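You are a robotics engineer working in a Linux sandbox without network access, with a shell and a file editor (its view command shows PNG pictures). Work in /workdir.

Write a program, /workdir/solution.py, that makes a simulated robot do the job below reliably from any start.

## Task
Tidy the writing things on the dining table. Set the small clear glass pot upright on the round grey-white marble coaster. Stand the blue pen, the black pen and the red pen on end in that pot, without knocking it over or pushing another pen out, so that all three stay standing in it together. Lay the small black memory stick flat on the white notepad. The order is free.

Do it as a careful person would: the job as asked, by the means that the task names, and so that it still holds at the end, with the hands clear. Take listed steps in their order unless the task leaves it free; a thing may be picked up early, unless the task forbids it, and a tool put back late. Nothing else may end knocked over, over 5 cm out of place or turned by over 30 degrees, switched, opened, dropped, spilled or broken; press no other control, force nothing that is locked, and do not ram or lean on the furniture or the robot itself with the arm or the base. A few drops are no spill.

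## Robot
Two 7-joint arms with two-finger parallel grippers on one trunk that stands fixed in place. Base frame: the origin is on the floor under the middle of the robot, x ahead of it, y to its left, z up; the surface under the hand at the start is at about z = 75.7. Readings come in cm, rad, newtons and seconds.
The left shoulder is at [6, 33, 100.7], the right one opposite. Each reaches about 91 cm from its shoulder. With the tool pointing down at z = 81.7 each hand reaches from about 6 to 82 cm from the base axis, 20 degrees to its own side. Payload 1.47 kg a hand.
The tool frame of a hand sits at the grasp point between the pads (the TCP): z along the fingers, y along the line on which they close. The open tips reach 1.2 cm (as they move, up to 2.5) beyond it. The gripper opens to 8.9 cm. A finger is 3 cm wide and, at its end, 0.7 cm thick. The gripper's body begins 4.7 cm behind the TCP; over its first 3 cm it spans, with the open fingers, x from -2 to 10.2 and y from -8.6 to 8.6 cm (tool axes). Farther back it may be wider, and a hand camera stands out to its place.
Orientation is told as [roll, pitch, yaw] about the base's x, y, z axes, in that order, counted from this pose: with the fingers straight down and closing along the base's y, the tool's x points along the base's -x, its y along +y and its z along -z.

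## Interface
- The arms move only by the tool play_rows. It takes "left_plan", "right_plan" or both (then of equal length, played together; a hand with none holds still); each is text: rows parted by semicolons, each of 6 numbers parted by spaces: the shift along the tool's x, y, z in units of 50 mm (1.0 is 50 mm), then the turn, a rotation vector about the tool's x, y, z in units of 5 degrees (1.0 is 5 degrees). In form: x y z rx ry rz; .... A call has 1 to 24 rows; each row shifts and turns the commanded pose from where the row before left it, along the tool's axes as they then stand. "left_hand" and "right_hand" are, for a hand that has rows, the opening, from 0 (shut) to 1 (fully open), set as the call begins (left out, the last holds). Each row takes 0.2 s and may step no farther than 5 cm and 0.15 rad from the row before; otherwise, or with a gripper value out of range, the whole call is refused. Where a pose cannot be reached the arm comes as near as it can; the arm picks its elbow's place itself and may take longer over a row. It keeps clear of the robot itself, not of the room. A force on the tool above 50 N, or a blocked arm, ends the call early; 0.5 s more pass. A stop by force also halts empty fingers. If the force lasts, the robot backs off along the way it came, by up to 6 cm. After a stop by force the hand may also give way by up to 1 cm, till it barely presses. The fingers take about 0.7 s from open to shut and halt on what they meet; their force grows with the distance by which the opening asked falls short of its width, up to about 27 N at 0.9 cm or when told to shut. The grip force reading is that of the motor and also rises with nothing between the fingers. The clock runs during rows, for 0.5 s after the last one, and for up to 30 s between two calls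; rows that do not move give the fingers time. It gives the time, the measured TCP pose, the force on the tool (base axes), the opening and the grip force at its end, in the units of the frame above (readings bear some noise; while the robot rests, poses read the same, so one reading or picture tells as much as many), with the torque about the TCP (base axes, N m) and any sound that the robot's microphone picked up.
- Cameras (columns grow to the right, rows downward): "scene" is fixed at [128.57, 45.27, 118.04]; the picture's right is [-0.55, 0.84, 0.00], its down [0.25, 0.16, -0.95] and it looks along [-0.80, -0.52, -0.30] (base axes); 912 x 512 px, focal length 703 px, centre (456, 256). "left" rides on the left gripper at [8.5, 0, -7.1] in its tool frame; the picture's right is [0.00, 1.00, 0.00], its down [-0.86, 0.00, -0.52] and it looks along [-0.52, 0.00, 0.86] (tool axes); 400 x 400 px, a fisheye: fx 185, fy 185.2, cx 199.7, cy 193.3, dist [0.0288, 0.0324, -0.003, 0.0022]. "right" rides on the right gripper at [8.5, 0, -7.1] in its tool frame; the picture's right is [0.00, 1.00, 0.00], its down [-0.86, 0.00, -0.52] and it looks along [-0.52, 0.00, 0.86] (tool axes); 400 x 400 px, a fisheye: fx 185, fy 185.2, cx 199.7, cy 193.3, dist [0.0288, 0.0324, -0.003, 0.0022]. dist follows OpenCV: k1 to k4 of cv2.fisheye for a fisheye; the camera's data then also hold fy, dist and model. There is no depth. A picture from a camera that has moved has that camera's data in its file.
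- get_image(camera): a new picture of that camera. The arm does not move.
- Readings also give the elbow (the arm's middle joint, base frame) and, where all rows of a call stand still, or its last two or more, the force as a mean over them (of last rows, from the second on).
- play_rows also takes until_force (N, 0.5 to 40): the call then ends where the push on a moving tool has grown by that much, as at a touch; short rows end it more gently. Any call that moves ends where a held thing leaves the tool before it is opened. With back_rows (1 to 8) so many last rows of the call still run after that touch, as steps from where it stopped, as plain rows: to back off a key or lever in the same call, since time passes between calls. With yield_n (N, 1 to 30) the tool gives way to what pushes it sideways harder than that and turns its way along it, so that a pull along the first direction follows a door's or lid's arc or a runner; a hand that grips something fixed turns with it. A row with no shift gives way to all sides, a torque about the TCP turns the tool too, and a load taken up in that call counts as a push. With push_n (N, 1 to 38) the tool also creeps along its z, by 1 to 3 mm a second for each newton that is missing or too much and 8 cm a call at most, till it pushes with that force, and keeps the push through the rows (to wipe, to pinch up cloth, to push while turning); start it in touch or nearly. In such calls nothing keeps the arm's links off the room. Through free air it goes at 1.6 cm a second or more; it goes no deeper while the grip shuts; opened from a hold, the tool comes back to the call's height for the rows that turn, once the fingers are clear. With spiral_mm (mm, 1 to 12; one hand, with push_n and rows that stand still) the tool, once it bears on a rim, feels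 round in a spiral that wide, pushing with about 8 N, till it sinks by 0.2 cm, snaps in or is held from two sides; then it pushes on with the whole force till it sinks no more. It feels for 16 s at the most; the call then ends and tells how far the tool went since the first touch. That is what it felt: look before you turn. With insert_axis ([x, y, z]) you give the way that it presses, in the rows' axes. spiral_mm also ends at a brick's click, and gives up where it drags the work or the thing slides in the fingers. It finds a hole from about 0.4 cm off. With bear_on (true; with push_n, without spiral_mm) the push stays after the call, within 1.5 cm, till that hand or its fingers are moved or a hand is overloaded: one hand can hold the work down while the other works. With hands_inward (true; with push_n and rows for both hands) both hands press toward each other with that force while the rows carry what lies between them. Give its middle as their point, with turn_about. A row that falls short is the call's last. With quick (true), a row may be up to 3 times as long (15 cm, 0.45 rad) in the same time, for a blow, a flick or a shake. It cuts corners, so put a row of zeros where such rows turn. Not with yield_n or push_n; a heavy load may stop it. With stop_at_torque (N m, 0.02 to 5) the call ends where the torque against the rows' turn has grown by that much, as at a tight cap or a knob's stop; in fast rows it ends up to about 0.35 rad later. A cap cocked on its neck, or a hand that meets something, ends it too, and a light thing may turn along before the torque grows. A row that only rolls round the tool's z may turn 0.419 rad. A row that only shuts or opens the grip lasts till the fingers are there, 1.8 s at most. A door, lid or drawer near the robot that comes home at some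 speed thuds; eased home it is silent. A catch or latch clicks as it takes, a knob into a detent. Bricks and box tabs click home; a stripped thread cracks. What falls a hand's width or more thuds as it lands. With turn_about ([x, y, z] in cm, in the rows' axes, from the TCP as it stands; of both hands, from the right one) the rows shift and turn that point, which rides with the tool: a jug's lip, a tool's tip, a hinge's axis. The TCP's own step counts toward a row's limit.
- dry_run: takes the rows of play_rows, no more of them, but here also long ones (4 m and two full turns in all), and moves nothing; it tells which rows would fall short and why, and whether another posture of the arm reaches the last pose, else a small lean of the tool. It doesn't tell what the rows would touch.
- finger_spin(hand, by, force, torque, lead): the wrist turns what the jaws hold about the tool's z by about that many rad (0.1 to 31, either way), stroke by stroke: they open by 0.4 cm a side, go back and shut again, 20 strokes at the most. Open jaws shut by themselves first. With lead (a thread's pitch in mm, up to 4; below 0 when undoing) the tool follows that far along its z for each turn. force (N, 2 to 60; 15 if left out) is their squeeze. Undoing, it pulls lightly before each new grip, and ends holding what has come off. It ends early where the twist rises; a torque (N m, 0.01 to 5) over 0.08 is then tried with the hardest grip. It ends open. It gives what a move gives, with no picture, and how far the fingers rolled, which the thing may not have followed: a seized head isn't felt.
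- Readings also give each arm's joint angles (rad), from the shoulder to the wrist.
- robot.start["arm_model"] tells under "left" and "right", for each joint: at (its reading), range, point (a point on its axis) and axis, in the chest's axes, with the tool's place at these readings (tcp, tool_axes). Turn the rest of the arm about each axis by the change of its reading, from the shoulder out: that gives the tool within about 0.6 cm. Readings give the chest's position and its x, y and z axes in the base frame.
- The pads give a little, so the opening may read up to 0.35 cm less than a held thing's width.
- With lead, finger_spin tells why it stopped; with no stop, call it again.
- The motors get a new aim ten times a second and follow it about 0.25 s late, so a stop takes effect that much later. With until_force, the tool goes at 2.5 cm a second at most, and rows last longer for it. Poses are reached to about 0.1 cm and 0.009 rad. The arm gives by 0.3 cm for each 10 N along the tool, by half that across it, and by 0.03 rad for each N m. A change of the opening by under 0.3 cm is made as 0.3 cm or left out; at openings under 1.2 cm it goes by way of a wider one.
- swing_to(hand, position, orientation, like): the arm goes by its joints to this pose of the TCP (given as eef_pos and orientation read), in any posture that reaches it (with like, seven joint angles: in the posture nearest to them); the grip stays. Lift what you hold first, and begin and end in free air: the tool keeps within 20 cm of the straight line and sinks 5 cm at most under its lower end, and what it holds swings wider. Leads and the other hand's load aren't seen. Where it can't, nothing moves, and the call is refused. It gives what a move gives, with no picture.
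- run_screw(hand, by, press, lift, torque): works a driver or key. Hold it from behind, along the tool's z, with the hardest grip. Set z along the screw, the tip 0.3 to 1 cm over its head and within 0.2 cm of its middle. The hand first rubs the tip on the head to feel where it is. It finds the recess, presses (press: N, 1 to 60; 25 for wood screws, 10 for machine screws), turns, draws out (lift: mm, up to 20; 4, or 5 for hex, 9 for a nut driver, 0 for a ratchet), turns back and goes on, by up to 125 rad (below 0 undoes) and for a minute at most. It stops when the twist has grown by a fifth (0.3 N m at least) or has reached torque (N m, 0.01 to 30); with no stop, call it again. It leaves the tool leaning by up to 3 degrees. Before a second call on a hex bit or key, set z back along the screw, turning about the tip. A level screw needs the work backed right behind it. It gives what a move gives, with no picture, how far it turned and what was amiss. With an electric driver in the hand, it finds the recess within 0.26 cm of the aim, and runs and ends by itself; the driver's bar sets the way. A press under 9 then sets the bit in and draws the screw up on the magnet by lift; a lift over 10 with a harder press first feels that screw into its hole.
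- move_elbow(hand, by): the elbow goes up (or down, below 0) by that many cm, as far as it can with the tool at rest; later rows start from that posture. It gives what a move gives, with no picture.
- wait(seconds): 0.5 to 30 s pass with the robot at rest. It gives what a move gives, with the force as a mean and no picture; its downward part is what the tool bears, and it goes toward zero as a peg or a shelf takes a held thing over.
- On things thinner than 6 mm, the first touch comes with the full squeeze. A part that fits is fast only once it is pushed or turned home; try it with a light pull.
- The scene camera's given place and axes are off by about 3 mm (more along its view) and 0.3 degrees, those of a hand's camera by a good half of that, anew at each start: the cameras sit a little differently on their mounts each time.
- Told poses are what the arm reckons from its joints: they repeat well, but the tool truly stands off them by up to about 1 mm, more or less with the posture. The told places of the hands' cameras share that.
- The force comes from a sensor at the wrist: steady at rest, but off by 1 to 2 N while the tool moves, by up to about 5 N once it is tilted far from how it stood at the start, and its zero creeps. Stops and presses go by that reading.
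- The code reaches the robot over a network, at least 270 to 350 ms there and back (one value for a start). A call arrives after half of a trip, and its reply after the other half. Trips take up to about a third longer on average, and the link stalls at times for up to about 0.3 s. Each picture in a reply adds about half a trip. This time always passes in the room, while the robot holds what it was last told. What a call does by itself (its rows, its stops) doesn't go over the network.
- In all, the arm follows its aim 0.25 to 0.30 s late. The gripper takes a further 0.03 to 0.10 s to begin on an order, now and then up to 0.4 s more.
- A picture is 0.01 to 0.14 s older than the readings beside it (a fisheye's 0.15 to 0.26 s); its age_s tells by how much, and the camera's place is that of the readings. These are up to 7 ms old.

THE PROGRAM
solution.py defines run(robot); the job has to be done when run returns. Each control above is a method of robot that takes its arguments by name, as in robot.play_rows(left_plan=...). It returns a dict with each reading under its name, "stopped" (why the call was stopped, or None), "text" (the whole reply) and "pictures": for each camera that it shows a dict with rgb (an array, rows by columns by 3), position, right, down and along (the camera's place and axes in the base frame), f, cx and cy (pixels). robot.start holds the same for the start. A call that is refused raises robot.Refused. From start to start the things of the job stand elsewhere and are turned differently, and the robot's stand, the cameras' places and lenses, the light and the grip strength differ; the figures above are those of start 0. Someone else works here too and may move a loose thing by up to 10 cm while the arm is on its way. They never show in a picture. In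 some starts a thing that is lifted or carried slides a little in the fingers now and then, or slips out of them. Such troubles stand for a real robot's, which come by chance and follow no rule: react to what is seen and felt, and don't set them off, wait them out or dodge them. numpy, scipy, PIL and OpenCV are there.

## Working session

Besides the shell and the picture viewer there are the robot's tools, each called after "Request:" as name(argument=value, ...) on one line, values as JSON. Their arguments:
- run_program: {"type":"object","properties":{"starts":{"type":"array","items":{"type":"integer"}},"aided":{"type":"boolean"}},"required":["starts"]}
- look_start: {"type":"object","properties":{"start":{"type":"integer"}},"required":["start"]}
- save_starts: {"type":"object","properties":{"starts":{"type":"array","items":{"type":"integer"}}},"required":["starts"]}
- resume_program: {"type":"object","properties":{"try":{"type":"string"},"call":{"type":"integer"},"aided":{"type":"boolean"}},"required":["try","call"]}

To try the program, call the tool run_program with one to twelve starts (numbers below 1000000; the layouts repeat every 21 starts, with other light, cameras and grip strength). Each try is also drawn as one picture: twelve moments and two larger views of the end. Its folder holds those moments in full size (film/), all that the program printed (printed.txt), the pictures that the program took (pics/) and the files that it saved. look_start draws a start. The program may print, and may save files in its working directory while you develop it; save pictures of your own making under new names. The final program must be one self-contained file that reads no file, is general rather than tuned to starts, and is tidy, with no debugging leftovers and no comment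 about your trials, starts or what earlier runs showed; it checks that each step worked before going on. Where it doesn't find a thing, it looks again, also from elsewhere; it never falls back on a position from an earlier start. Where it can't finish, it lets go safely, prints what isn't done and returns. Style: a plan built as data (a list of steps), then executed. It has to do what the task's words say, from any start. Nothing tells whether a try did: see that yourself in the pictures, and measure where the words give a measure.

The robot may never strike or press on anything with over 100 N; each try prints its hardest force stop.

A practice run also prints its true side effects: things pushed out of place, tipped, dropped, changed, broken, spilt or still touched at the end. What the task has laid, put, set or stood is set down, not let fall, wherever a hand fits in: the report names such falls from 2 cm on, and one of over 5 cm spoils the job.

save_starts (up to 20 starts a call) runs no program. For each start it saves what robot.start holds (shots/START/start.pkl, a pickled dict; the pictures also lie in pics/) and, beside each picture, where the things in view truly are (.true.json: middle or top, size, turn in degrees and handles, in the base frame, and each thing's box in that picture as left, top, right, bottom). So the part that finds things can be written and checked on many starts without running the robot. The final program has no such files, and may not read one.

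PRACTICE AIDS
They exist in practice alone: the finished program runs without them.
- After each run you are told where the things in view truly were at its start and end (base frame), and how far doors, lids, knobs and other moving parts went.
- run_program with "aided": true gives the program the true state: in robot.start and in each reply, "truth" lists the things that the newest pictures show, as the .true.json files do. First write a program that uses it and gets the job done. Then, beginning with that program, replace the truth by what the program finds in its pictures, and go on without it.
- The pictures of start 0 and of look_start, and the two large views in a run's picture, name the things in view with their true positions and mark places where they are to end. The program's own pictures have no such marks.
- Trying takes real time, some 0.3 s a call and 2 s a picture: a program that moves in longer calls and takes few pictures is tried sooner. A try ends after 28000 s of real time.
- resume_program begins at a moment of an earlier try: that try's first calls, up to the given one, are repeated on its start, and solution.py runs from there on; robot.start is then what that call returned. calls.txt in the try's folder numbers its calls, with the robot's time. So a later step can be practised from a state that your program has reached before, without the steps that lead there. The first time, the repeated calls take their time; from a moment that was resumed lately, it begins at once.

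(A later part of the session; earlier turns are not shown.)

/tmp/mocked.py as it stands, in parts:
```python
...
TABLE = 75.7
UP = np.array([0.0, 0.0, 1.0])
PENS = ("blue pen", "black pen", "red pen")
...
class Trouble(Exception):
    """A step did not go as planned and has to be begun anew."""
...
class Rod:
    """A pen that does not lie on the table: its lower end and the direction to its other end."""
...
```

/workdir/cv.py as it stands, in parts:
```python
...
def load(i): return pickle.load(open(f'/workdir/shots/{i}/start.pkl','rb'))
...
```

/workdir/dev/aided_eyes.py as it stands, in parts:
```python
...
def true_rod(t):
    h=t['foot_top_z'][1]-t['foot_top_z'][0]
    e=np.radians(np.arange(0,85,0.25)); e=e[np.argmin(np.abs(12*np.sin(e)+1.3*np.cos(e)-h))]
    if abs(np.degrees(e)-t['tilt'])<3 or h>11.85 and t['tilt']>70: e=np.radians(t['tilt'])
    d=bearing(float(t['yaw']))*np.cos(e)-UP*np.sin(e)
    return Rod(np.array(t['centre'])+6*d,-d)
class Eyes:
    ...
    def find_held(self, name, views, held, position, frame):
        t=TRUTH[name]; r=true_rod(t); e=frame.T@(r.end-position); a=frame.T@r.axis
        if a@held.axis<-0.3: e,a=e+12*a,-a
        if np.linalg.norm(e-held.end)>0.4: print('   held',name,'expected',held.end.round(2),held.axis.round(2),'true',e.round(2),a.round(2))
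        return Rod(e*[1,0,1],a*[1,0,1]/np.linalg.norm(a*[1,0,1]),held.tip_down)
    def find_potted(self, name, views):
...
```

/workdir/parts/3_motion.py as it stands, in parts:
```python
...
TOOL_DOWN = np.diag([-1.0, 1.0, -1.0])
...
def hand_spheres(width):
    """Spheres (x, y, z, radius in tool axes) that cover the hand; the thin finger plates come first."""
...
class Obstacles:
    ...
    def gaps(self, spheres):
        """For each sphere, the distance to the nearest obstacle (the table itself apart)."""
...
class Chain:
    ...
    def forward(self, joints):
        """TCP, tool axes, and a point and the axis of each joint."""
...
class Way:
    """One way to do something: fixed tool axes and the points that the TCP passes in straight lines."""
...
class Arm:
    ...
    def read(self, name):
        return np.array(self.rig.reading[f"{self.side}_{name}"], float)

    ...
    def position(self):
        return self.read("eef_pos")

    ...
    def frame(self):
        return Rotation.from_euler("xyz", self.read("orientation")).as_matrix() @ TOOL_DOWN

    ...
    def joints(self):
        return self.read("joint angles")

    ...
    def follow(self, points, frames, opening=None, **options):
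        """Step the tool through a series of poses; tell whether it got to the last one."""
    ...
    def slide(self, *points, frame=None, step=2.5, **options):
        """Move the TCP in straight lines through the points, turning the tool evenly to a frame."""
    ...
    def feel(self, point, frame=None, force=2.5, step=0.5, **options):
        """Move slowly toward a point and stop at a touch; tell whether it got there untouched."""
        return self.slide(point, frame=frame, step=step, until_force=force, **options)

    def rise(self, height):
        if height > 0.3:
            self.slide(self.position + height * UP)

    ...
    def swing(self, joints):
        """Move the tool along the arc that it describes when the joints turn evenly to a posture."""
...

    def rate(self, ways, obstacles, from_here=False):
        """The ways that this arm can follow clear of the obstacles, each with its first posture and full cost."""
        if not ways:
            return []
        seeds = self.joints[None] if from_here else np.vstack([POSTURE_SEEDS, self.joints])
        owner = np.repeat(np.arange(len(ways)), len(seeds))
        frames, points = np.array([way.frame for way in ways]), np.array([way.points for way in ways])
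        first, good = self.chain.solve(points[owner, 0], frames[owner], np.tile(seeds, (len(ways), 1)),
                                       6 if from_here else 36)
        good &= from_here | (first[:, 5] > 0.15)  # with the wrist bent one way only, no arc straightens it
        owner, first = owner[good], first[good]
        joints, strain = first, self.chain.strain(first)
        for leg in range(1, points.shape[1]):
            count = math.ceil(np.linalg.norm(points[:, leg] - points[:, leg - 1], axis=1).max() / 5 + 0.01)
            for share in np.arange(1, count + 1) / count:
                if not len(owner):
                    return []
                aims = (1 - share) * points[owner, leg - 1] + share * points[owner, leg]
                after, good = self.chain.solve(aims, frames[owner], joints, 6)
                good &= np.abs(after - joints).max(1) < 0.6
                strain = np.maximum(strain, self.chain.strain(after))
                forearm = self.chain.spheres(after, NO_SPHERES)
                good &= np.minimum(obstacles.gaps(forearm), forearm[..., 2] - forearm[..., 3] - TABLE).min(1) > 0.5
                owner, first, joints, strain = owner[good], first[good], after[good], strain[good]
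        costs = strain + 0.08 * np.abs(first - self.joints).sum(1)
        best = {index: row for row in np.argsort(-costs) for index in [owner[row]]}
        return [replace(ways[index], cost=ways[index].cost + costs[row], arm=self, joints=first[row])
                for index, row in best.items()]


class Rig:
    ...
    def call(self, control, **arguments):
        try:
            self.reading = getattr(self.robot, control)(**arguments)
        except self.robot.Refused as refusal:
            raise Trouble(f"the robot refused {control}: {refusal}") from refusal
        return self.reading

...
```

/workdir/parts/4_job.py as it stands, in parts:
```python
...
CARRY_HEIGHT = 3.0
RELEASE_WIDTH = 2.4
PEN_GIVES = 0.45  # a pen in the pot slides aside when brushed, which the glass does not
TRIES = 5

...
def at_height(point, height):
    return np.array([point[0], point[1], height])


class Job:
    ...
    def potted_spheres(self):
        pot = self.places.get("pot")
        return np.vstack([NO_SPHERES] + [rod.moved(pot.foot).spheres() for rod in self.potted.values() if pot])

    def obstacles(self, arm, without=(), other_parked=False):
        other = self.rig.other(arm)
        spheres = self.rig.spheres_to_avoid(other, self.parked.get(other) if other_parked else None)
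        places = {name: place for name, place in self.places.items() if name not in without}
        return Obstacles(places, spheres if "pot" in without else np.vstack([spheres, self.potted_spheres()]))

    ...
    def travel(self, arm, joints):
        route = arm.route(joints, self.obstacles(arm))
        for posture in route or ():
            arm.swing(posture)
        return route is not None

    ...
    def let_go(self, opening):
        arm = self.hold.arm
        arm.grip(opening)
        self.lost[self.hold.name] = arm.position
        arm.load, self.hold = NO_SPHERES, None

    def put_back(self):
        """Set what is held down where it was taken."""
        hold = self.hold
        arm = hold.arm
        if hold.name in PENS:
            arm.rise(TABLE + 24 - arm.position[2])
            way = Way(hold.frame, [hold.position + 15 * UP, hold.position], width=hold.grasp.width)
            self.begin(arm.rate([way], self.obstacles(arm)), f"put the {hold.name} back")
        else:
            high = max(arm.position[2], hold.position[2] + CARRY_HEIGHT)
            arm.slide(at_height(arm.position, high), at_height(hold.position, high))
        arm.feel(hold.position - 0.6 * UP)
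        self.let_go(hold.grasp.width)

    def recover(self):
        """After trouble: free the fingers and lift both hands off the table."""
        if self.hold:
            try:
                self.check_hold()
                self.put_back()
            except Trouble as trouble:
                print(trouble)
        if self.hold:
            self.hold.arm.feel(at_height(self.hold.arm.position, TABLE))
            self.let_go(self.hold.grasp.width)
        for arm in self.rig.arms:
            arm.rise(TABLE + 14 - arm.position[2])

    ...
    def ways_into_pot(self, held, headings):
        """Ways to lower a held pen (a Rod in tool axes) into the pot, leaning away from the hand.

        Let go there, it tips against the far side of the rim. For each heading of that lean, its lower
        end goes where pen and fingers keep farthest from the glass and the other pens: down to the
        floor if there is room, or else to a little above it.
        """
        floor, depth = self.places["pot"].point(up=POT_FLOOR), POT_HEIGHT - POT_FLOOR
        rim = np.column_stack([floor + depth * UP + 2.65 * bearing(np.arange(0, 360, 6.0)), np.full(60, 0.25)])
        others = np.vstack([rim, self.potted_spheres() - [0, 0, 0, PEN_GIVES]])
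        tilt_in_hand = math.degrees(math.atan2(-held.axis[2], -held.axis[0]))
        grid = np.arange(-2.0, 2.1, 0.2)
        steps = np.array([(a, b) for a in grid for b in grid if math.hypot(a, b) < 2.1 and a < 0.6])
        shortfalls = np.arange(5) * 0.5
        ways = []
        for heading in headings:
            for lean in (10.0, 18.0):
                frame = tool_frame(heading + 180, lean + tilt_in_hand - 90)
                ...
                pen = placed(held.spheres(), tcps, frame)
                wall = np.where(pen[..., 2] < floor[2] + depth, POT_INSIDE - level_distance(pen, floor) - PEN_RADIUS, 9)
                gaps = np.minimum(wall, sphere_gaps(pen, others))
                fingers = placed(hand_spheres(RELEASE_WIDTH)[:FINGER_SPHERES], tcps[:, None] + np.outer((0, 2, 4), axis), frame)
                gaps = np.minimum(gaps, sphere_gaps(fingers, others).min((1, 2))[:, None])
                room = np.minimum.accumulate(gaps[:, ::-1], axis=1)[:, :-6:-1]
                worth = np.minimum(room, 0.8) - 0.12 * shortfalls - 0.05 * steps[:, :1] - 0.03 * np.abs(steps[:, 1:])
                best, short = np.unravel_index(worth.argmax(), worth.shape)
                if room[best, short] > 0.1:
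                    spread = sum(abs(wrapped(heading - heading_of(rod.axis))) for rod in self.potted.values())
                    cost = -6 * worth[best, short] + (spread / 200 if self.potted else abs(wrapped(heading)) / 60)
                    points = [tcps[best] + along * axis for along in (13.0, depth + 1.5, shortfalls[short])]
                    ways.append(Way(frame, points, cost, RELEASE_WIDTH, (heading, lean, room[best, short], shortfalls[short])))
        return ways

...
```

```bash
cd /workdir && for d in runs/009_*; do echo -n "$d: "; grep -oE ' dq [0-9.]+' $d/printed.txt | awk '{printf "%s ",$2}'; echo; done; grep -n 'stopped on its way' -B6 -A3 runs/009_start18/printed.txt | cut -c1-260; grep -n 'no clear way to bring' -B22 runs/009_start11/printed.txt | cut -c1-260
```

```text
runs/009_start10: 0.47 0.19 0.61 0.21 0.16 0.68 0.60 0.20 0.17 0.06 0.46 0.28 0.57 0.56 0.89 0.17 0.15 0.32 0.06 0.51 0.08 0.17 0.04 0.09 0.19 0.18 0.17 0.50 0.04 1.30 0.03 0.29 0.16 0.20 0.07 
runs/009_start11: 1.23 1.03 1.49 1.33 0.94 1.36 0.54 0.47 0.67 1.14 1.24 0.05 1.20 0.37 0.71 0.44 0.80 0.82 0.76 0.63 0.73 0.72 0.64 1.33 0.70 0.82 0.48 1.86 
runs/009_start12: 1.01 0.76 1.24 0.59 0.31 0.81 0.55 0.45 0.41 0.73 0.63 0.29 0.24 1.21 0.30 0.56 0.76 0.03 0.09 0.18 0.23 0.21 0.77 0.10 0.32 0.13 0.29 0.64 0.82 0.43 0.69 
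runs/009_start13: 0.90 0.66 1.13 0.88 0.66 1.13 0.43 0.36 0.44 0.82 0.83 0.53 0.99 0.67 0.47 0.95 0.48 0.45 0.49 0.17 0.08 0.42 0.56 0.34 0.24 0.37 0.28 0.49 0.63 
runs/009_start14: 0.65 0.36 0.83 0.60 0.32 0.82 0.20 0.12 0.23 0.63 0.65 0.64 0.44 0.22 0.45 0.35 0.60 0.79 0.55 0.74 0.01 0.25 0.12 0.44 0.53 0.50 0.24 0.42 0.71 
runs/009_start18: 0.22 0.47 0.52 0.24 0.23 0.78 0.49 1.01 0.37 0.32 0.23 0.16 0.53 0.02 0.41 0.40 0.45 0.04 0.01 2.49 0.07 0.11 0.03 0.22 0.05 0.49 0.48 0.34 0.33 0.79 0.82 0.18 0.43 0.71 0.84 0.25 0.58 0.71 
runs/009_start4: 0.48 0.53 0.29 0.50 0.22 0.63 0.50 0.36 0.52 0.02 0.42 0.38 0.04 0.67 0.58 0.80 1.03 0.24 0.65 0.78 0.37 0.16 0.83 0.28 0.11 0.36 0.20 0.10 0.08 0.05 0.15 0.05 0.05 0.31 0.21 0.09 0.06 0.07 0.14 0.09 0.05 0.31 0.21 0.03 0.12 0.08 0.11 0.09 0.10 0.21 0.25 0.21 0.03 0.03 0.12 0.09 0.11 0.02 0.29 0.20 0.01 0.09 0.09 0.11 0.09 0.03 0.30 0.21 0.01 0.11 0.09 0.12 0.09 0.11 0.01 0.26 0.21 0.01 0.03 0.10 0.10 0.09 0.03 0.29 0.19 0.01 0.11 0.08 0.11 0.09 0.03 0.30 0.21 0.02 0.11 0.08 0.12 0.08 0.11 0.22 
runs/009_start5: 1.59 1.04 1.39 0.53 0.25 0.76 0.13 0.10 0.10 0.46 0.48 0.19 1.66 1.15 0.60 1.23 0.03 1.55 0.03 0.08 0.06 0.29 0.24 0.63 1.38 0.80 1.65 0.42 1.21 0.04 1.67 1.41 0.00 0.28 0.03 0.49 0.18 0.05 
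runs/009_start6: 0.64 0.36 0.84 0.17 0.13 0.41 0.42 0.30 0.10 0.33 0.30 0.49 0.32 0.27 1.16 0.26 0.36 0.57 0.02 0.11 0.37 0.09 0.16 0.14 0.14 0.20 
runs/009_start7: 0.41 0.14 0.55 0.69 0.41 0.88 0.65 0.31 0.09 0.09 0.30 0.26 0.14 0.13 0.30 0.31 0.18 0.10 0.07 0.10 0.08 0.01 0.09 0.22 0.04 0.16 
runs/009_start8: 0.01 0.18 0.26 0.01 0.68 0.39 0.88 0.51 0.68 0.85 0.13 0.12 0.14 1.03 0.13 0.22 0.19 0.17 0.71 0.40 0.39 0.44 0.19 0.48 0.29 0.47 0.45 0.36 0.08 0.05 0.01 0.07 0.12 0.09 0.06 0.33 0.08 0.07 0.02 0.09 0.10 0.10 0.23 1.59 0.66 0.07 0.17 0.23 0.21 0.04 0.09 0.41 0.16 0.04 0.01 0.01 0.01 0.06 0.23 0.01 0.07 0.45 0.09 0.10 0.03 0.05 0.03 0.05 0.29 0.06 0.07 0.45 0.10 0.09 0.03 0.04 0.02 0.10 0.26 0.03 0.20 0.28 0.05 0.26 0.40 0.19 0.39 0.17 0.30 0.16 0.36 0.04 0.08 0.24 0.36 0.16 0.31 0.14 0.23 0.09 0.30 0.02 0.10 0.21 0.32 0.13 0.27 0.12 0.19 0.01 0.24 0.01 0.12 
runs/009_start9: 0.87 0.64 0.42 0.47 0.79 0.58 1.01 0.38 0.32 0.39 0.73 0.74 0.03 0.18 0.17 0.03 0.15 0.23 0.21 0.05 0.01 0.14 0.14 0.84 0.10 0.48 0.19 0.43 0.30 0.57 0.33 0.61 0.42 0.33 0.22 0.41 0.17 0.30 0.89 0.87 0.26 0.47 0.55 0.62 0.21 0.39 0.33 0.58 0.22 0.44 0.16 0.29 0.38 0.67 0.78 0.71 1.42 1.06 1.17 1.07 1.63 1.28 0.33 0.13 1.12 1.15 0.27 0.22 0.20 0.44 0.40 0.07 0.01 0.14 0.12 0.27 0.12 0.12 0.04 0.18 0.03 0.01 0.15 0.15 0.99 1.04 
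86-  #76 t130.2 r slide<rise<stand:red [34.07, 1.35, 87.37] w1.09 F[0.7, -0.3, 0.1]
87-        * ('pen', 2) [37.5, -1.6, 85.2] -42.0 1 [84.6, 85.8]  in tool [ 4.08 -0.08  2.92]
88-  #77 pic28 right look<both_views<stand:red
89-  #78 pic29 left look<both_views<stand:red
90-  #79 t133.3 r swing<travel<begin<stand:red [36.0, -1.78, 88.57] w0.0 F[0.4, -0.4, 0.8] q [0.92, -0.0, 0.01, 2.31, -0.38, 0.88, 1.43] dq 2.49 STOP stopped in row 5 (right hand): the held thing left the tool; the commanded pose is now the measured one SOUND 
91-        * ('pen', 2) [38.9, -2.7, 76.2] -30.0 0 [75.7, 76.8] 
92:the right arm was stopped on its way
93-the red pen slipped out of the fingers
94-  #80 t134.4 r slide<rise<recover [35.98, -1.82, 89.72] w0.0 F[0.2, -0.4, 0.5]
95-  #81 t136.9 r swing<travel<begin<look_down_on<inspect:pot [39.1, -9.95, 89.96] w0.0 F[0.1, -0.6, 0.3] q [0.78, -0.1, -0.07, 2.36, -0.26, 0.94, 1.91] dq 0.07
131-  #109 pic40 left look<look_down_on<inspect:pot
132-   potted black pen end [-2.27  0.16  0.07] lean 33 heading -1 57 [77.2, 87.9]
133-  #110 t192.0 l swing<travel<begin<take:red<stand:red [32.56, 23.97, 87.34] w2.4 F[0.0, 0.0, -0.2] q [-0.41, -0.61, 0.63, 2.77, 0.61, 1.03, -2.26] dq 0.48
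134-  #111 pic41 left look<take:red<stand:red
135-  #112 t194.9 l slide<feel<take:red<stand:red [32.48, 23.86, 83.36] w3.0 F[0.4, 0.1, 0.2]
136-  #113 pic42 left look<take:red<stand:red
137-  #114 t197.4 l slide<feel<take:red<stand:red [32.44, 23.78, 80.64] w3.0 F[0.0, 0.1, 0.3]
138-  #115 pic43 left look<take:red<stand:red
139-  #116 t200.0 l slide<feel<close_on<take:red<stand:red [32.44, 23.79, 78.42] w3.0 F[-0.1, 0.3, 1.4] STOP stopped in row 6 (left hand): the force on the tool changed by as much as was asked; the commanded pose now li
140-  #117 t201.4 l grip<close_on<take:red<stand:red [32.44, 23.79, 78.44] w1.12 F[0.2, -0.2, 0.9]
141-  #118 t203.1 l slide<rise<stand:red [32.37, 23.82, 87.4] w1.12 F[0.2, 0.1, -0.1]
142-        * ('pen', 2) [30.5, 19.8, 85.2] -115.0 0 [84.7, 85.8]  in tool [ 3.98 -0.    2.95]
143-  #119 pic44 left look<both_views<stand:red
144-  #120 pic45 right look<both_views<stand:red
145-  #121 t209.8 l swing<travel<begin<stand:red [61.98, 5.19, 101.0] w1.08 F[-0.3, 0.1, -0.1] q [-1.31, -0.94, 1.6, 2.27, -0.36, -0.31, -1.83] dq 1.86
146-        * ('pen', 2) [63.8, 5.2, 96.2] 178.0 85 [90.2, 102.2]  in tool [3.9  0.01 3.34]
147-  #122 pic46 left look<both_views<insert<stand:red
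148-  #123 pic47 right look<both_views<insert<stand:red
149-   held red pen expected [9.88 0.   4.  ] [-0.98 -0.   -0.18] true [9.69 0.02 4.88] [-0.97 -0.   -0.26]
150-  #124 t211.8 l slide<insert<stand:red [61.98, 5.21, 100.99] w1.08 F[-0.1, 0.1, 0.0]
151-  #125 pic48 left look<both_views<stand:red
152-  #126 pic49 right look<both_views<stand:red
153:no clear way to bring the red pen to the pot
```

```bash
cd /workdir && cat showlog.py cv.py; cat mock.py | head -150; cat mockall.sh
```

```text
import pickle, sys, numpy as np, cv2
log=pickle.load(open(sys.argv[1]+'/log.pkl','rb'))
sel=sys.argv[2].split(',') if len(sys.argv)>2 and sys.argv[2]!='all' else None
sc=float(sys.argv[3]) if len(sys.argv)>3 else 1.5
nc=int(sys.argv[4]) if len(sys.argv)>4 else 3
ims=[]
for i,(tag,c,r,last) in enumerate(log):
    if c=='scene': continue
    if sel and tag not in sel and str(i) not in sel: continue
    im=cv2.resize(r['pictures'][c]['rgb'],None,fx=sc,fy=sc,interpolation=cv2.INTER_CUBIC); cv2.putText(im,f'{i} {tag}',(5,20),0,0.7,(0,255,0),2); ims.append(im)
while len(ims)%nc: ims.append(ims[0]*0)
cv2.imwrite('v/l.jpg',np.vstack([np.hstack(ims[i:i+nc]) for i in range(0,len(ims),nc)])[:,:,::-1],[1,92])
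import pickle, json, numpy as np, cv2
def load(i): return pickle.load(open(f'/workdir/shots/{i}/start.pkl','rb'))
def truth(i):
    d={}
    for c in ['scene','left','right']:
        for t in json.load(open(f'/workdir/shots/{i}/pics/000_{c}.true.json'))['things']: d[(t['name'],tuple(t['centre']))]=t
    return list(d.values())
def project(p,P):
    d=np.asarray(P,float)-p['position']
    x,y,z=d@p['right'],d@p['down'],d@p['along']
    if p.get('model')=='fisheye':
        r=np.hypot(x,y)+1e-9; th=np.arctan2(r,z); k=p['dist']; t2=th*th
        s=th*(1+t2*(k[0]+t2*(k[1]+t2*(k[2]+t2*k[3]))))/r
        return np.stack([p['cx']+p['f']*x*s,p['cy']+p['fy']*y*s],-1)
    z=np.maximum(z,1e-3)
    return np.stack([p['cx']+p['f']*x/z,p['cy']+p['f']*y/z],-1)
def ortho(p,x0,x1,y0,y1,res,z=75.7):
    X,Y=np.meshgrid(np.arange(x0,x1,res),np.arange(y0,y1,res),indexing='ij')
    uv=project(p,np.stack([X,Y,np.full_like(X,z)],-1)).astype(np.float32)
    return cv2.remap(p['rgb'],uv[...,0],uv[...,1],cv2.INTER_CUBIC)
"""Kinematic stand-in for the simulator, to test planning offline."""
import sys, copy, io, contextlib, time, numpy as np, cv
from scipy.spatial.transform import Rotation as Rot
src=''.join(open(f).read() for f in ['parts/1_head.py','dev/aided_eyes.py','parts/3_motion.py','parts/4_job.py','dev/logger.py'])
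G={'__name__':'__main__'}; exec(compile(src,'mocked','exec'),G); open('/tmp/mocked.py','w').write(src)
D=np.diag([-1.,1,-1])
class Mock:
    mock=True
    class Refused(Exception): pass
    def __init__(s,i,rng=None):
        s.start=cv.load(i); s.T=[t for t in copy.deepcopy(cv.truth(i)) if t['name']!='fruit bowl']; s.t=0
        if rng is not None:
            for t in s.T:
                if t['name']=='memory stick' or rng.random()<0.5: continue
                for _ in range(50):
                    a=rng.uniform(0,6.28); c=np.array(t['centre'])+rng.uniform(3,10)*np.array([np.cos(a),np.sin(a),0])
                    if all(u is t or np.linalg.norm((c-u['centre'])[:2])>(max(u['size'][:2])+max(t['size'][:2]))/2*0.9 for u in s.T) and c[0]>24 and -42<c[1]<34: t['centre']=list(c.round(1)); break
        s.ch={h:G['Chain'](s.start['arm_model'][h],np.array(s.start['chest position'])) for h in('left','right')}
        s.q={h:np.array(s.start[h+'_joint angles']) for h in s.ch}; s.w={h:8.88 for h in s.ch}; s.held={}
        s.start['truth']=copy.deepcopy(s.T)
    def pose(s,h): p,R,_,_=s.ch[h].forward(s.q[h]); return p[0],R[0]
    def setrod(s,t,c,d):
        t['centre']=list(c.round(2)); t['yaw']=np.degrees(np.arctan2(d[1],d[0])); e=abs(np.arcsin(np.clip(d[2],-1,1)))
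        if t['name']=='pen':
            if d[2]>0.1: t['yaw']+=180
            t['tilt']=np.degrees(e); hh=12*np.sin(e)+1.1*np.cos(e)
        else: hh=t['size'][2]
        t['foot_top_z']=[round(c[2]-hh/2,2),round(c[2]+hh/2,2)]
    def reply(s,stopped=None):
        r={'stopped':stopped,'text':'','time':round(s.t,1)}
        for h in s.ch:
            p,R=s.pose(h); r.update({h+'_eef_pos':list(p.round(2).tolist()),h+'_orientation':list(Rot.from_matrix(R@D).as_euler('xyz')),h+'_joint angles':list(s.q[h]),h+'_gripper_width':s.w[h],h+'_contact_force':[0,0,0]})
            if h in s.held:
                t,c,d=s.held[h]; s.setrod(t,p+R@c,R@d)
        r['truth']=copy.deepcopy(s.T); return r
    def get_image(s,camera): s.t+=0.4; p,R=s.pose(camera); return {'pictures':{camera:{'position':p+R@[8.5,0,-7.1]}},'truth':copy.deepcopy(s.T)}
    def swing_to(s,hand,position,orientation,like):
        s.t+=1.5+np.abs(np.array(like)-s.q[hand]).max(); s.q[hand]=np.array(like); return s.reply()
    def support(s,xy):
        z=75.7
        for t in s.T:
            d=np.linalg.norm(np.array(t['centre'][:2])-xy[:2])
            if t['name']=='marble coaster' and d<5.8 or t['name']=='notepad' and d<7.5: z=max(z,t['foot_top_z'][1])
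        return z
    def play_rows(s,until_force=None,**k):
        h='left' if 'left_plan' in k else 'right'; p,R=s.pose(h); s.t+=1
        rows=np.array([[float(v) for v in r.split()] for r in k[h+'_plan'].split(';')]); assert len(rows)<=24
        if h+'_hand' in k:
            w=k[h+'_hand']*8.9; assert 0<=w<=8.9; s.t+=0.7
            if w==0 and h not in s.held:
                tip=p+R[:,2]*2
                for t in s.T:
                    c=np.array(t['centre']); d=G['bearing'](float(t['yaw']))
                    if t['name'] in('pen','memory stick','yoghurt pot') and np.linalg.norm(c-tip)<6 and abs((c-tip)@R[:,1])<0.6:
                        s.held[h]=(t,R.T@(c-p),R.T@d); w=t['size'][0] if abs(d@R[:,1])>0.7 else t['size'][1]
            elif h in s.held and w>s.w[h]:
                t,c,d=s.held.pop(h)
                if t['name']=='pen':
                    pot=[u for u in s.T if u['name']=='yoghurt pot'][0]; f=np.array([*pot['centre'][:2],pot['foot_top_z'][0]+0.5]); dd=R@d
                    if dd[2]>0: dd=-dd
                    if dd[2]<-0.5:
                        end=p+R@c+6*dd; a=np.degrees(np.arctan2(*(-dd[1::-1]))); side=(end-f)@G['bearing'](a+90)
                        u=G['bearing'](a); side=np.clip(side,-1.15,1.15); ax=u*np.sin(0.52)+np.array([0,0,np.cos(0.52)]); s.setrod(t,f-np.sqrt(2.15**2-side**2)*u+side*G['bearing'](a+90)+6*ax,-ax)
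            elif h in s.held: w=s.w[h]
            s.w[h]=round(w,2)
        for r in rows:
            assert np.linalg.norm(r[:3])<=1 and np.linalg.norm(r[3:])*np.radians(5)<=0.15
            p=p+R@r[:3]*5; R=R@Rot.from_rotvec(r[3:]*np.radians(5)).as_matrix(); s.t+=0.2; pen=0
            if until_force:
                low=p+R@[-1.5,0,G['finger_reach'](s.w[h])]; pen=s.support(low)-low[2]
                if h in s.held:
                    t,c,d=s.held[h]; c=p+R@c; d=R@d
                    low=c+6*d*np.sign(-d[2]) if t['name']=='pen' and abs(d[2])>0.3 else c-[0,0,t['size'][2]/2]
                    pen=max(pen,s.support(low)+(0.5 if t['name']=='pen' and abs(d[2])>0.3 else 0)-low[2])
            if pen>0: p=p+[0,0,pen]
            q,ok=s.ch[h].solve(p[None],R[None],s.q[h][None],10)
            if not ok[0]: print('MOCK: falls short',h,p)
            s.q[h]=q[0]
            if pen>0: return s.reply('touch')
        return s.reply()
if __name__=='__main__':
    verbose='-v' in sys.argv
    for a in sys.argv[1:]:
        if a.startswith('-'): continue
        i=int(a); m=Mock(i%21,np.random.default_rng(i) if i>=21 else None); buf=io.StringIO(); t=time.time(); G['TRUTH'].clear()
        try:
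            with contextlib.redirect_stdout(sys.stdout if verbose else buf): G['run'](m)
        except Exception as e:
            import traceback; traceback.print_exc()
        print('==',i,'robot time',round(m.t),'cpu',round(time.time()-t),list(dict.fromkeys(__import__('re').sub(r'(\.\d\d)\d+',r'\1',l) for l in buf.getvalue().split('\n') if l and not l.startswith((' ','cpu')))))
#!/bin/bash
# usage: mockall.sh first last
cd /workdir; a=$1; b=$2; m=$(( (a+b)/2 ))
OMP_NUM_THREADS=1 python mock.py $(seq $a $m) > /tmp/m1.txt 2>&1 &
OMP_NUM_THREADS=1 python mock.py $(seq $((m+1)) $b) > /tmp/m2.txt 2>&1; wait
cat /tmp/m1.txt /tmp/m2.txt | sed 's/np.float64//g; s/\(\.[0-9][0-9]\)[0-9]*/\1/g; s/ pen//g' | cut -c1-${3:-330}
```

```bash
cd /workdir && grep -h REFUSED runs/00[3-8]*/printed.txt | cut -c1-520 | sort | uniq -c | sort -rn | head; grep -c swing_to runs/00[3-8]*/calls.txt; grep -n 'def swing' -A14 runs/007_start1/solution.py; grep -h ' dq' runs/007_start1/printed.txt | cut -c1-200 | head -30
```

```text
      2   REFUSED swing_to swing<travel<begin<stand:black it found no way there; nothing moved
      2   REFUSED swing_to swing<swing<travel<begin<look_down_on it found no way there; nothing moved
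      1   REFUSED swing_to swing<swing<travel<park it found no way there; nothing moved
      1   REFUSED swing_to swing<swing<travel<begin<stand:black it found no way there; nothing moved
runs/003_start0/calls.txt:0
runs/005_start0/calls.txt:18
runs/006_start0/calls.txt:6
runs/007_start0/calls.txt:13
runs/007_start1/calls.txt:24
runs/007_start2/calls.txt:26
runs/007_start3/calls.txt:16
runs/008_start0/calls.txt:14
329:    def swing(self, joints):
330-        """Go by the joints to a posture, in halves where the tool would stray far from the straight line."""
331-        path = self.chain.forward(np.linspace(self.joints, joints, 13))[0]
332-        stray = np.linalg.norm(path - np.linspace(path[0], path[-1], 13), axis=1).max()
333-        if stray > 15 or path[:, 2].min() < min(path[0, 2], path[-1, 2]) - 3.5:
334-            self.swing((self.joints + joints) / 2)
335-            self.swing(joints)
336-            return
337-        tcp, frame, _, _ = self.chain.forward(joints)
338-        orientation = Rotation.from_matrix(frame[0] @ TOOL_DOWN).as_euler("xyz")
339-        self.rig.call("swing_to", hand=self.side, position=tcp[0].tolist(), orientation=orientation.tolist(),
340-                      like=joints.tolist())
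341-        if np.linalg.norm(self.position - tcp[0]) > 1.5:
342-            raise Trouble(f"the {self.side} arm was stopped on its way")
343-
  #1 t4.0 l swing<travel<survey [55.57, 16.38, 98.96] w8.88 F[0.0, -0.3, -0.1] dq 0.07
  #3 t6.6 l swing<travel<park<survey [30.0, 36.9, 100.55] w8.88 F[0.0, -0.1, -0.2] dq 0.00
  #5 t10.7 r swing<travel<park<survey [29.98, -36.95, 100.59] w8.88 F[0.0, -0.2, 0.1] dq 0.01
  #7 t14.1 r swing<travel<survey [55.52, -16.43, 99.01] w8.88 F[-0.2, -0.2, 0.2] dq 0.03
  #9 t19.1 r swing<travel<begin<take:stick<put:stick [69.06, 6.31, 87.35] w8.88 F[-0.6, -0.2, 0.3] dq 0.04
  #24 t41.9 r swing<travel<begin<look_down_on [55.43, -28.03, 88.95] w4.2 F[-0.3, -0.2, 0.1] dq 0.01
  #26 t46.1 r swing<travel<park<begin<take:pot [30.07, -36.94, 100.57] w4.2 F[-0.1, -0.1, 0.1] dq 0.01
  #27 t48.3 l swing<travel<begin<take:pot<put:pot [50.41, 32.88, 91.38] w8.88 F[-0.1, 0.0, -0.2] dq 0.04
  #50 t83.6 l swing<travel<park<begin<look_down_on [30.0, 36.95, 100.61] w8.88 F[0.1, -0.1, -0.5] dq 0.01
  #51 t86.7 r swing<travel<begin<look_down_on<locate:coaster [38.86, -31.05, 93.01] w4.2 F[-0.6, -0.6, 0.1] dq 0.01
  #53 t90.3 r swing<swing<travel<begin<take:pot [59.25, -1.97, 97.75] w4.2 F[-0.6, -0.4, 0.4] dq 0.04
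  #54 t93.2 r swing<swing<travel<begin<take:pot [50.47, 32.89, 91.41] w4.2 F[-1.0, -0.3, 0.4] dq 0.07
  #68 t118.4 r swing<travel<begin<look_down_on [38.99, -30.95, 89.03] w8.88 F[-1.0, -0.2, 0.1] dq 0.01
  #70 t120.5 r swing<travel<begin<look_down_on [38.98, -30.93, 89.04] w8.88 F[-0.7, -0.2, 0.3] dq 0.01
  #72 t123.1 r swing<travel<begin<take:blue<stand:blue [42.61, -34.16, 87.39] w8.88 F[-0.2, -0.7, 0.4] dq 0.06
  #81 t135.0 r swing<travel<begin<stand:blue [44.81, -34.47, 98.82] w1.07 F[-0.4, -0.3, -0.1] dq 0.01
  #82 t137.8 r swing<travel<begin<stand:blue [34.94, -26.66, 108.36] w1.07 F[-0.1, 0.5, -0.7] dq 0.02
  #83 t139.2 r swing<travel<begin<stand:blue [35.74, -25.73, 101.1] w1.07 F[0.0, 0.4, -0.6] dq 0.01
  #90 t152.3 r swing<travel<begin<look_down_on<look_into_pot [32.88, -21.71, 105.61] w2.4 F[0.0, 0.5, -0.5] dq 0.00
  #91 t155.1 r swing<travel<begin<look_down_on<look_into_pot [40.44, -30.71, 101.18] w2.4 F[-0.4, -0.2, 0.2] dq 0.02
  #92 t156.5 r swing<travel<begin<look_down_on<look_into_pot [39.08, -30.95, 90.97] w2.4 F[-0.5, -0.5, 0.3] dq 0.05
  #94 t160.3 r swing<travel<park<begin<take:black [29.97, -36.85, 100.62] w2.4 F[-0.3, -0.2, 0.1] dq 0.01
  #95 t163.0 l swing<swing<travel<begin<take:black [53.18, 34.5, 108.2] w8.88 F[0.0, -0.2, -0.1] dq 0.01
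  #96 t165.7 l swing<swing<travel<begin<take:black [30.24, 25.95, 87.32] w8.88 F[-0.2, -0.4, -0.7] dq 0.03
```

```bash
cd /workdir && for s in 5 7 10 13; do echo == $s; awk '/potted/{p=1} p' runs/009_start$s/printed.txt | grep -B7 -A3 "yoghurt" | grep -v pic | cut -c1-190 | head -24; done
```

```text
== 5
== 7
blue pen right (0, 10.0, np.float64(0.34816213276974417), np.float64(0.0))
  #127 t231.5 r slide<feel<insert<stand:blue [57.53, 11.0, 95.75] w1.08 F[-0.1, 0.1, 0.1]
        * ('pen', 0) [58.9, 10.9, 90.9] 179.0 80 [84.9, 96.9]  in tool [ 4.03 -0.12  3.02]
blue pen right (0, 10.0, np.float64(0.34816213276974417), np.float64(0.0))
  #130 t236.9 r slide<feel<insert<stand:blue [56.43, 11.03, 90.25] w1.08 F[0.3, 0.3, 0.2] STOP stopped in row 16 (right hand): the force on the tool changed by as much as was asked; the comm
        * ('yoghurt pot', 0) [58.1, 9.7, 80.3] 96.0 0 [76.9, 83.7] 
        * ('pen', 0) [57.8, 10.9, 85.4] -178.0 80 [79.4, 91.4]  in tool [ 4.04 -0.09  3.01]
        * ('pen', 1) [59.1, 10.0, 82.5] -180.0 57 [77.2, 87.9]  in tool [ 6.29 -0.96  5.27]
        * ('pen', 2) [59.1, 8.7, 82.6] 180.0 63 [77.1, 88.2]  in tool [ 6.21 -2.26  5.24]
== 10
red pen right (0, 10.0, np.float64(0.3472995988313219), np.float64(0.0))
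  #134 t248.1 r slide<feel<insert<stand:red [59.14, 14.84, 95.51] w1.07 F[0.1, -0.6, -0.6]
        * ('pen', 2) [60.6, 14.8, 91.0] 179.0 80 [84.9, 97.0]  in tool [ 3.76 -0.03  2.89]
red pen right (0, 10.0, np.float64(0.3472995988313219), np.float64(0.0))
  #137 t253.2 r slide<feel<insert<stand:red [58.06, 14.76, 89.21] w1.07 F[0.0, -0.3, -0.1]
        * ('yoghurt pot', 0) [60.0, 13.7, 80.3] 168.0 0 [76.9, 83.7] 
        * ('pen', 0) [60.8, 12.9, 82.7] -177.0 61 [77.2, 88.2]  in tool [ 5.22 -1.84  4.77]
        * ('pen', 1) [61.2, 14.0, 82.7] -177.0 61 [77.2, 88.2]  in tool [ 5.08 -0.74  5.14]
        * ('pen', 2) [59.5, 14.7, 84.6] 179.0 80 [78.6, 90.7]  in tool [ 3.86 -0.05  2.9 ]
== 13
red pen right (0, 10.0, np.float64(0.3615080758795739), np.float64(0.0))
  #120 t217.3 r slide<feel<insert<stand:red [60.07, 0.63, 95.73] w1.09 F[0.4, -0.1, 0.7]
        * ('pen', 2) [61.5, 0.6, 91.0] -179.0 80 [85.0, 97.0]  in tool [ 3.94 -0.03  2.98]
red pen right (0, 10.0, np.float64(0.3615080758795739), np.float64(0.0))
  #123 t222.3 r slide<feel<insert<stand:red [58.98, 0.58, 89.46] w1.09 F[0.4, -0.1, 0.8]
        * ('yoghurt pot', 0) [60.9, -0.7, 80.3] -159.0 0 [76.9, 83.7] 
        * ('pen', 0) [62.0, -0.4, 82.6] 176.0 59 [77.2, 88.1]  in tool [ 5.39 -0.97  5.21]
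        * ('pen', 1) [61.8, -1.7, 82.6] 176.0 63 [77.1, 88.2]  in tool [ 5.46 -2.27  5.03]
        * ('pen', 2) [60.4, 0.6, 84.7] 179.0 80 [78.7, 90.7]  in tool [3.98 0.02 2.98]
```

```bash
cd /workdir && for s in 7 10 13; do echo == $s; grep "yoghurt" runs/009_start$s/printed.txt | tail -3| cut -c1-100; tac runs/009_start$s/printed.txt | grep -m1 -B16 -A10 "yoghurt" | tac | grep -v pic | cut -c1-160; done
```

```text
== 7
        * ('yoghurt pot', 0) [57.1, 9.5, 82.0] 104.0 0 [78.6, 85.4]  in tool [-0.13  0.06  1.43]
        * ('yoghurt pot', 0) [57.1, 9.6, 80.3] 104.0 0 [76.9, 83.7]  in tool [-0.05  0.08  1.39]
        * ('yoghurt pot', 0) [58.1, 9.7, 80.3] 96.0 0 [76.9, 83.7] 
        * ('pen', 0) [60.0, 10.9, 96.0] 179.0 81 [90.0, 102.0]  in tool [ 4.07 -0.1   3.03]
blue pen right (0, 10.0, np.float64(0.34816213276974417), np.float64(0.0))
  #127 t231.5 r slide<feel<insert<stand:blue [57.53, 11.0, 95.75] w1.08 F[-0.1, 0.1, 0.1]
        * ('pen', 0) [58.9, 10.9, 90.9] 179.0 80 [84.9, 96.9]  in tool [ 4.03 -0.12  3.02]
blue pen right (0, 10.0, np.float64(0.34816213276974417), np.float64(0.0))
  #130 t236.9 r slide<feel<insert<stand:blue [56.43, 11.03, 90.25] w1.08 F[0.3, 0.3, 0.2] STOP stopped in row 16 (right hand): the force on the tool changed by 
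        * ('yoghurt pot', 0) [58.1, 9.7, 80.3] 96.0 0 [76.9, 83.7] 
        * ('pen', 0) [57.8, 10.9, 85.4] -178.0 80 [79.4, 91.4]  in tool [ 4.04 -0.09  3.01]
        * ('pen', 1) [59.1, 10.0, 82.5] -180.0 57 [77.2, 87.9]  in tool [ 6.29 -0.96  5.27]
        * ('pen', 2) [59.1, 8.7, 82.6] 180.0 63 [77.1, 88.2]  in tool [ 6.21 -2.26  5.24]
  #131 t238.2 r grip<let_go<stand:blue [56.42, 11.04, 90.23] w2.4 F[0.1, 0.3, 0.2]
        * ('pen', 0) [57.5, 11.1, 84.2] -169.0 82 [78.2, 90.3]  in tool [5.25 0.11 3.16]
  #132 t240.9 r slide<stand:blue [53.66, 10.95, 100.88] w2.4 F[0.0, 0.3, 0.3]
  #133 t245.5 r swing<travel<begin<look_down_on<inspect:pot [56.95, 2.86, 90.0] w2.4 F[0.0, 0.3, 0.0] q [0.3, 0.51, 0.32, 1.61, 0.04, 0.92, -1.02] dq 0.22
   potted blue pen end [-1.42  1.25  0.86] lean 8 heading 10 82 [78.1, 90.2]
   potted black pen end [-2.18  0.3   0.01] lean 32 heading 0 58 [77.2, 87.9]
   potted red pen end [-1.93 -1.1   0.07] lean 29 heading 0 64 [77.1, 88.2]
  #135 t248.8 r swing<travel<begin<look_down_on<inspect:stick [71.23, -22.87, 89.91] w2.4 F[-0.1, 0.4, 0.1] q [0.0, 0.62, 0.14, 1.41, 0.11, 0.99, -0.99] dq 0.04
  #137 t254.8 r swing<travel<begin<park [52.01, -33.0, 103.76] w2.4 F[0.6, 0.4, 0.0] q [-0.19, 0.07, -0.17, 1.88, 0.73, 1.53, 1.05] dq 0.16
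All done.
cpu 8.706312627
== 10
        * ('yoghurt pot', 0) [59.2, 13.6, 82.2] 174.0 0 [78.8, 85.6]  in tool [0.03 0.05 1.28]
        * ('yoghurt pot', 0) [59.2, 13.6, 80.3] 174.0 0 [76.9, 83.7]  in tool [0.05 0.01 1.31]
        * ('yoghurt pot', 0) [60.0, 13.7, 80.3] 168.0 0 [76.9, 83.7] 
        * ('pen', 2) [61.5, 14.9, 96.3] 178.0 80 [90.3, 102.3]  in tool [ 3.84 -0.08  2.89]
red pen right (0, 10.0, np.float64(0.3472995988313219), np.float64(0.0))
  #134 t248.1 r slide<feel<insert<stand:red [59.14, 14.84, 95.51] w1.07 F[0.1, -0.6, -0.6]
        * ('pen', 2) [60.6, 14.8, 91.0] 179.0 80 [84.9, 97.0]  in tool [ 3.76 -0.03  2.89]
red pen right (0, 10.0, np.float64(0.3472995988313219), np.float64(0.0))
  #137 t253.2 r slide<feel<insert<stand:red [58.06, 14.76, 89.21] w1.07 F[0.0, -0.3, -0.1]
        * ('yoghurt pot', 0) [60.0, 13.7, 80.3] 168.0 0 [76.9, 83.7] 
        * ('pen', 0) [60.8, 12.9, 82.7] -177.0 61 [77.2, 88.2]  in tool [ 5.22 -1.84  4.77]
        * ('pen', 1) [61.2, 14.0, 82.7] -177.0 61 [77.2, 88.2]  in tool [ 5.08 -0.74  5.14]
        * ('pen', 2) [59.5, 14.7, 84.6] 179.0 80 [78.6, 90.7]  in tool [ 3.86 -0.05  2.9 ]
  #138 t256.0 r slide<feel<insert<stand:red [57.82, 14.81, 87.83] w1.07 F[0.1, -0.3, 0.3] STOP stopped in row 10 (right hand): the force on the tool changed by 
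        * ('pen', 1) [61.3, 14.2, 82.9] -170.0 66 [77.2, 88.6]  in tool [ 3.48 -0.59  4.93]
        * ('pen', 2) [59.3, 14.8, 83.3] 179.0 80 [77.3, 89.3]  in tool [3.77 0.   2.91]
  #139 t257.2 r grip<let_go<stand:red [57.82, 14.8, 87.81] w2.41 F[-0.2, -0.3, -0.5]
        * ('pen', 2) [60.2, 15.3, 82.8] -155.0 68 [77.1, 88.5]  in tool [3.92 0.52 3.92]
  #140 t259.9 r slide<stand:red [55.02, 14.85, 98.29] w2.41 F[0.1, -0.4, -0.3]
  #141 t264.4 r swing<travel<begin<look_down_on<inspect:pot [59.23, 6.78, 90.11] w2.41 F[0.1, -0.4, -0.3] q [0.34, 0.67, 0.35, 1.37, -0.04, 1.01, -0.95] dq 0.29
   potted blue pen end [-1.98 -0.97  0.  ] lean 30 heading 7 60 [77.1, 88.1]
   potted black pen end [-1.01  0.09 -0.02] lean 23 heading 10 67 [77.1, 88.6]
   potted red pen end [-2.12  0.52 -0.03] lean 25 heading 25 68 [77.1, 88.5]
  #143 t267.7 r swing<travel<begin<look_down_on<inspect:stick [67.02, -20.17, 90.02] w2.41 F[0.4, -0.4, -0.4] q [-0.1, 0.58, 0.31, 1.49, 0.04, 1.06, -1.43] dq 0
== 13
        * ('yoghurt pot', 0) [59.7, -0.9, 82.0] -149.0 0 [78.6, 85.4]  in tool [ 0.03 -0.09  1.26]
        * ('yoghurt pot', 0) [59.7, -0.8, 80.3] -149.0 0 [76.9, 83.7]  in tool [ 0.09 -0.05  1.22]
        * ('yoghurt pot', 0) [60.9, -0.7, 80.3] -159.0 0 [76.9, 83.7] 
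        * ('pen', 2) [62.5, 0.6, 96.0] -179.0 80 [90.0, 102.0]  in tool [ 3.94 -0.07  3.02]
red pen right (0, 10.0, np.float64(0.3615080758795739), np.float64(0.0))
  #120 t217.3 r slide<feel<insert<stand:red [60.07, 0.63, 95.73] w1.09 F[0.4, -0.1, 0.7]
        * ('pen', 2) [61.5, 0.6, 91.0] -179.0 80 [85.0, 97.0]  in tool [ 3.94 -0.03  2.98]
red pen right (0, 10.0, np.float64(0.3615080758795739), np.float64(0.0))
  #123 t222.3 r slide<feel<insert<stand:red [58.98, 0.58, 89.46] w1.09 F[0.4, -0.1, 0.8]
        * ('yoghurt pot', 0) [60.9, -0.7, 80.3] -159.0 0 [76.9, 83.7] 
        * ('pen', 0) [62.0, -0.4, 82.6] 176.0 59 [77.2, 88.1]  in tool [ 5.39 -0.97  5.21]
        * ('pen', 1) [61.8, -1.7, 82.6] 176.0 63 [77.1, 88.2]  in tool [ 5.46 -2.27  5.03]
        * ('pen', 2) [60.4, 0.6, 84.7] 179.0 80 [78.7, 90.7]  in tool [3.98 0.02 2.98]
  #124 t225.2 r slide<feel<insert<stand:red [58.63, 0.6, 88.01] w1.09 F[0.8, -0.3, 1.0] STOP stopped in row 10 (right hand): the force on the tool changed by as
        * ('pen', 0) [62.1, -0.1, 82.9] -179.0 65 [77.2, 88.6]  in tool [ 3.59 -0.69  5.03]
        * ('pen', 1) [61.7, -1.4, 82.6] 180.0 63 [77.1, 88.1]  in tool [ 4.01 -1.99  4.76]
        * ('pen', 2) [60.1, 0.6, 83.3] 180.0 80 [77.3, 89.3]  in tool [3.91 0.   3.01]
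  #125 t226.4 r grip<let_go<stand:red [58.63, 0.6, 88.0] w2.42 F[0.3, -0.2, 0.8]
        * ('pen', 2) [61.0, 1.0, 82.8] -158.0 67 [77.1, 88.5]  in tool [4.06 0.41 4.02]
  #126 t229.1 r slide<stand:red [55.83, 0.55, 98.49] w2.42 F[0.5, -0.2, 0.6]
  #127 t234.1 r swing<travel<begin<look_down_on<inspect:pot [56.28, -6.75, 90.04] w2.42 F[-0.2, -0.6, -0.8] q [0.73, 0.29, -0.3, 1.94, 0.3, 0.78, -0.81] dq 0.28
   potted blue pen end [-1.04  0.31  0.02] lean 24 heading 2 66 [77.2, 88.6]
   potted black pen end [-2.05 -0.9   0.03] lean 31 heading 0 63 [77.1, 88.1]
   potted red pen end [-1.87  0.62 -0.12] lean 23 heading 22 67 [77.1, 88.5]
  #129 t237.2 r swing<travel<begin<look_down_on<inspect:stick [63.43, -34.35, 90.13] w2.42 F[-0.3, -0.2, -0.2] q [0.41, 0.34, -0.52, 1.9, 0.39, 0.81, -0.84] dq 
```

```bash
cd /workdir && python - <<'E'
import re
p='parts/3_motion.py'; s=open(p).read()
old=s[s.index("    def swing(self, joints):"):s.index("    def rate(self, ways")]
new='''    def swing(self, joints):
        """Turn the joints evenly to a posture: in halves if the arc is wide, and by rows if that is refused."""
        points, frames, _, _ = self.chain.forward(np.linspace(self.joints, joints, 61))
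        stray = np.linalg.norm(points - np.linspace(points[0], points[-1], 61), axis=1).max()
        if stray > 12 or points[:, 2].min() < points[[0, -1], 2].min() - 3:
            self.swing((self.joints + joints) / 2)
            return self.swing(joints)
        orientation = Rotation.from_matrix(frames[-1] @ TOOL_DOWN).as_euler("xyz")
        try:
            self.rig.call("swing_to", hand=self.side, position=points[-1].tolist(),
                          orientation=orientation.tolist(), like=joints.tolist())
        except Trouble:
            turn = Rotation.from_matrix(frames[:-1].transpose(0, 2, 1) @ frames[1:]).magnitude().max()
            stride = max(int(1 / max(np.linalg.norm(np.diff(points, axis=0), axis=1).max() / 3, turn / 0.1, 0.1)), 1)
            self.follow(points[::-stride][::-1], frames[::-stride][::-1])
        if self.rig.reading["stopped"] or np.linalg.norm(self.position - points[-1]) > 2.5:
            raise Trouble(f"the {self.side} arm was stopped on its way")

    def clearance(self, joints, obstacles):
        """For each posture, the gaps between the spheres of the arm or its load and the obstacles or the table."""
        spheres = self.chain.spheres(joints, np.vstack([hand_spheres(self.width), self.load]))
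        return np.minimum(obstacles.gaps(spheres), spheres[..., 2] - spheres[..., 3] - TABLE)

    def route(self, goal, obstacles):
        """Postures that lead clear of the obstacles to the goal, raising the arm where needed; or None."""
        start = self.joints
        at_ends = self.clearance([start, goal], obstacles).min(0)
        margins = np.minimum(np.clip(0.8 * at_ends.min(), 0.3, 3.0), at_ends - 0.2 * np.abs(at_ends)) - 0.05
        routes = [[goal]]
        for angle in (0.15, 0.3, 0.5):
            lift = np.array([0, -angle, 0, 0, 0, 0, 0])
            routes += [[(start + goal) / 2 + lift, goal], [start + lift, goal], [goal + lift, goal],
                       [start + lift, goal + lift, goal]]
        for route in routes:
            legs = [np.linspace(a, b, 3 + int(np.abs(b - a).max() / 0.05)) for a, b in zip([start] + route, route)]
            if (self.clearance(np.vstack(legs), obstacles) >= margins).all():
                return route
        return None

'''
s=s.replace(old,new); open(p,'w').write(s)

p='parts/4_job.py'; s=open(p).read()
old=s[s.index("    def put_back(self):"):s.index("    def recover(self):")]
new='''    def put_back(self):
        """Set what is held down where it was taken."""
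        hold, arm = self.hold, self.hold.arm
        if hold.name in PENS:
            arm.rise(TABLE + 26 - arm.position[2])
            for way in arm.rate([Way(hold.frame, [hold.position + 15 * UP, hold.position])], self.obstacles(arm)):
                self.travel(arm, way.joints)
        high = max(arm.position[2], hold.position[2] + CARRY_HEIGHT)
        arm.slide(at_height(arm.position, high))
        arm.slide(at_height(hold.position, high), frame=hold.frame)
        arm.feel(hold.position - 0.6 * UP)
        self.let_go(hold.grasp.width)

'''
s=s.replace(old,new)
s=s.replace('''PEN_GIVES = 0.45  # a pen in the pot slides aside when brushed, which the glass does not
''','''BRUSH = 0.2  # a pen on its way into the pot may brush the glass or another pen by this much
''')
s=s.replace("others = np.vstack([rim, self.potted_spheres() - [0, 0, 0, PEN_GIVES]])","others = np.vstack([rim, self.potted_spheres()])")
s=s.replace("if room[best, short] > 0.1:","if room[best, short] > -BRUSH:")
open(p,'w').write(s)
p='dev/aided_eyes.py'; s=open(p).read()
s=s.replace("""r=true_rod(t); e=frame.T@(r.end-position); a=frame.T@r.axis
""","""r=true_rod(t)
        if not held.tip_down: c=r.end+6*r.axis; a=r.axis*[-1,-1,1]; r=Rod(c-6*a,a)
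        e=frame.T@(r.end-position); a=frame.T@r.axis
""")
open(p,'w').write(s)
E
grep -n "clearance" parts/*.py; python showlog.py runs/009_start10 all 0.62 8; python - <<'E'
import pickle
log=pickle.load(open('/workdir/runs/009_start10/log.pkl','rb'))
for i,(t,c,r,l) in enumerate(log): print(i,c[0],t.replace('look<',''),end=' | ')
E
```

```text
parts/3_motion.py:227:    def clearance(self, joints, obstacles):
parts/3_motion.py:235:        at_ends = self.clearance([start, goal], obstacles).min(0)
parts/3_motion.py:244:            if (self.clearance(np.vstack(legs), obstacles) >= margins).all():
0 l start | 1 r start | 2 l survey | 3 l survey | 4 r survey | 5 r survey | 6 l take:stick<put:stick | 7 l take:stick<put:stick | 8 l take:stick<put:stick | 9 l carry<put:stick | 10 l carry<put:stick | 11 r carry<put:stick | 12 l look_down_on<inspect:stick | 13 l take:pot<put:pot | 14 l take:pot<put:pot | 15 l take:pot<put:pot | 16 l carry<put:pot | 17 l carry<put:pot | 18 r carry<put:pot | 19 l carry<put:pot | 20 r carry<put:pot | 21 l look_down_on<inspect:pot | 22 r take:black<stand:black | 23 r take:black<stand:black | 24 r take:black<stand:black | 25 r both_views<stand:black | 26 l both_views<stand:black | 27 r both_views<insert<stand:black | 28 l both_views<insert<stand:black | 29 r both_views<insert<stand:black | 30 l both_views<insert<stand:black | 31 r look_down_on<inspect:pot | 32 l take:blue<stand:blue | 33 l take:blue<stand:blue | 34 l take:blue<stand:blue | 35 l look_down_on<inspect:pot | 36 l look_down_on<known:blue<take:blue<stand:blue | 37 l take:blue<stand:blue | 38 l take:blue<stand:blue | 39 l take:blue<stand:blue | 40 l both_views<stand:blue | 41 r both_views<stand:blue | 42 l both_views<insert<stand:blue | 43 r both_views<insert<stand:blue | 44 l both_views<insert<stand:blue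 | 45 r both_views<insert<stand:blue | 46 l look_down_on<inspect:pot | 47 r take:red<stand:red | 48 r take:red<stand:red | 49 r take:red<stand:red | 50 r both_views<stand:red | 51 l both_views<stand:red | 52 r both_views<insert<stand:red | 53 l both_views<insert<stand:red | 54 r both_views<insert<stand:red | 55 l both_views<insert<stand:red | 56 r look_down_on<inspect:pot | 57 r look_down_on<inspect:stick | 
```

View /workdir/v/l.jpg

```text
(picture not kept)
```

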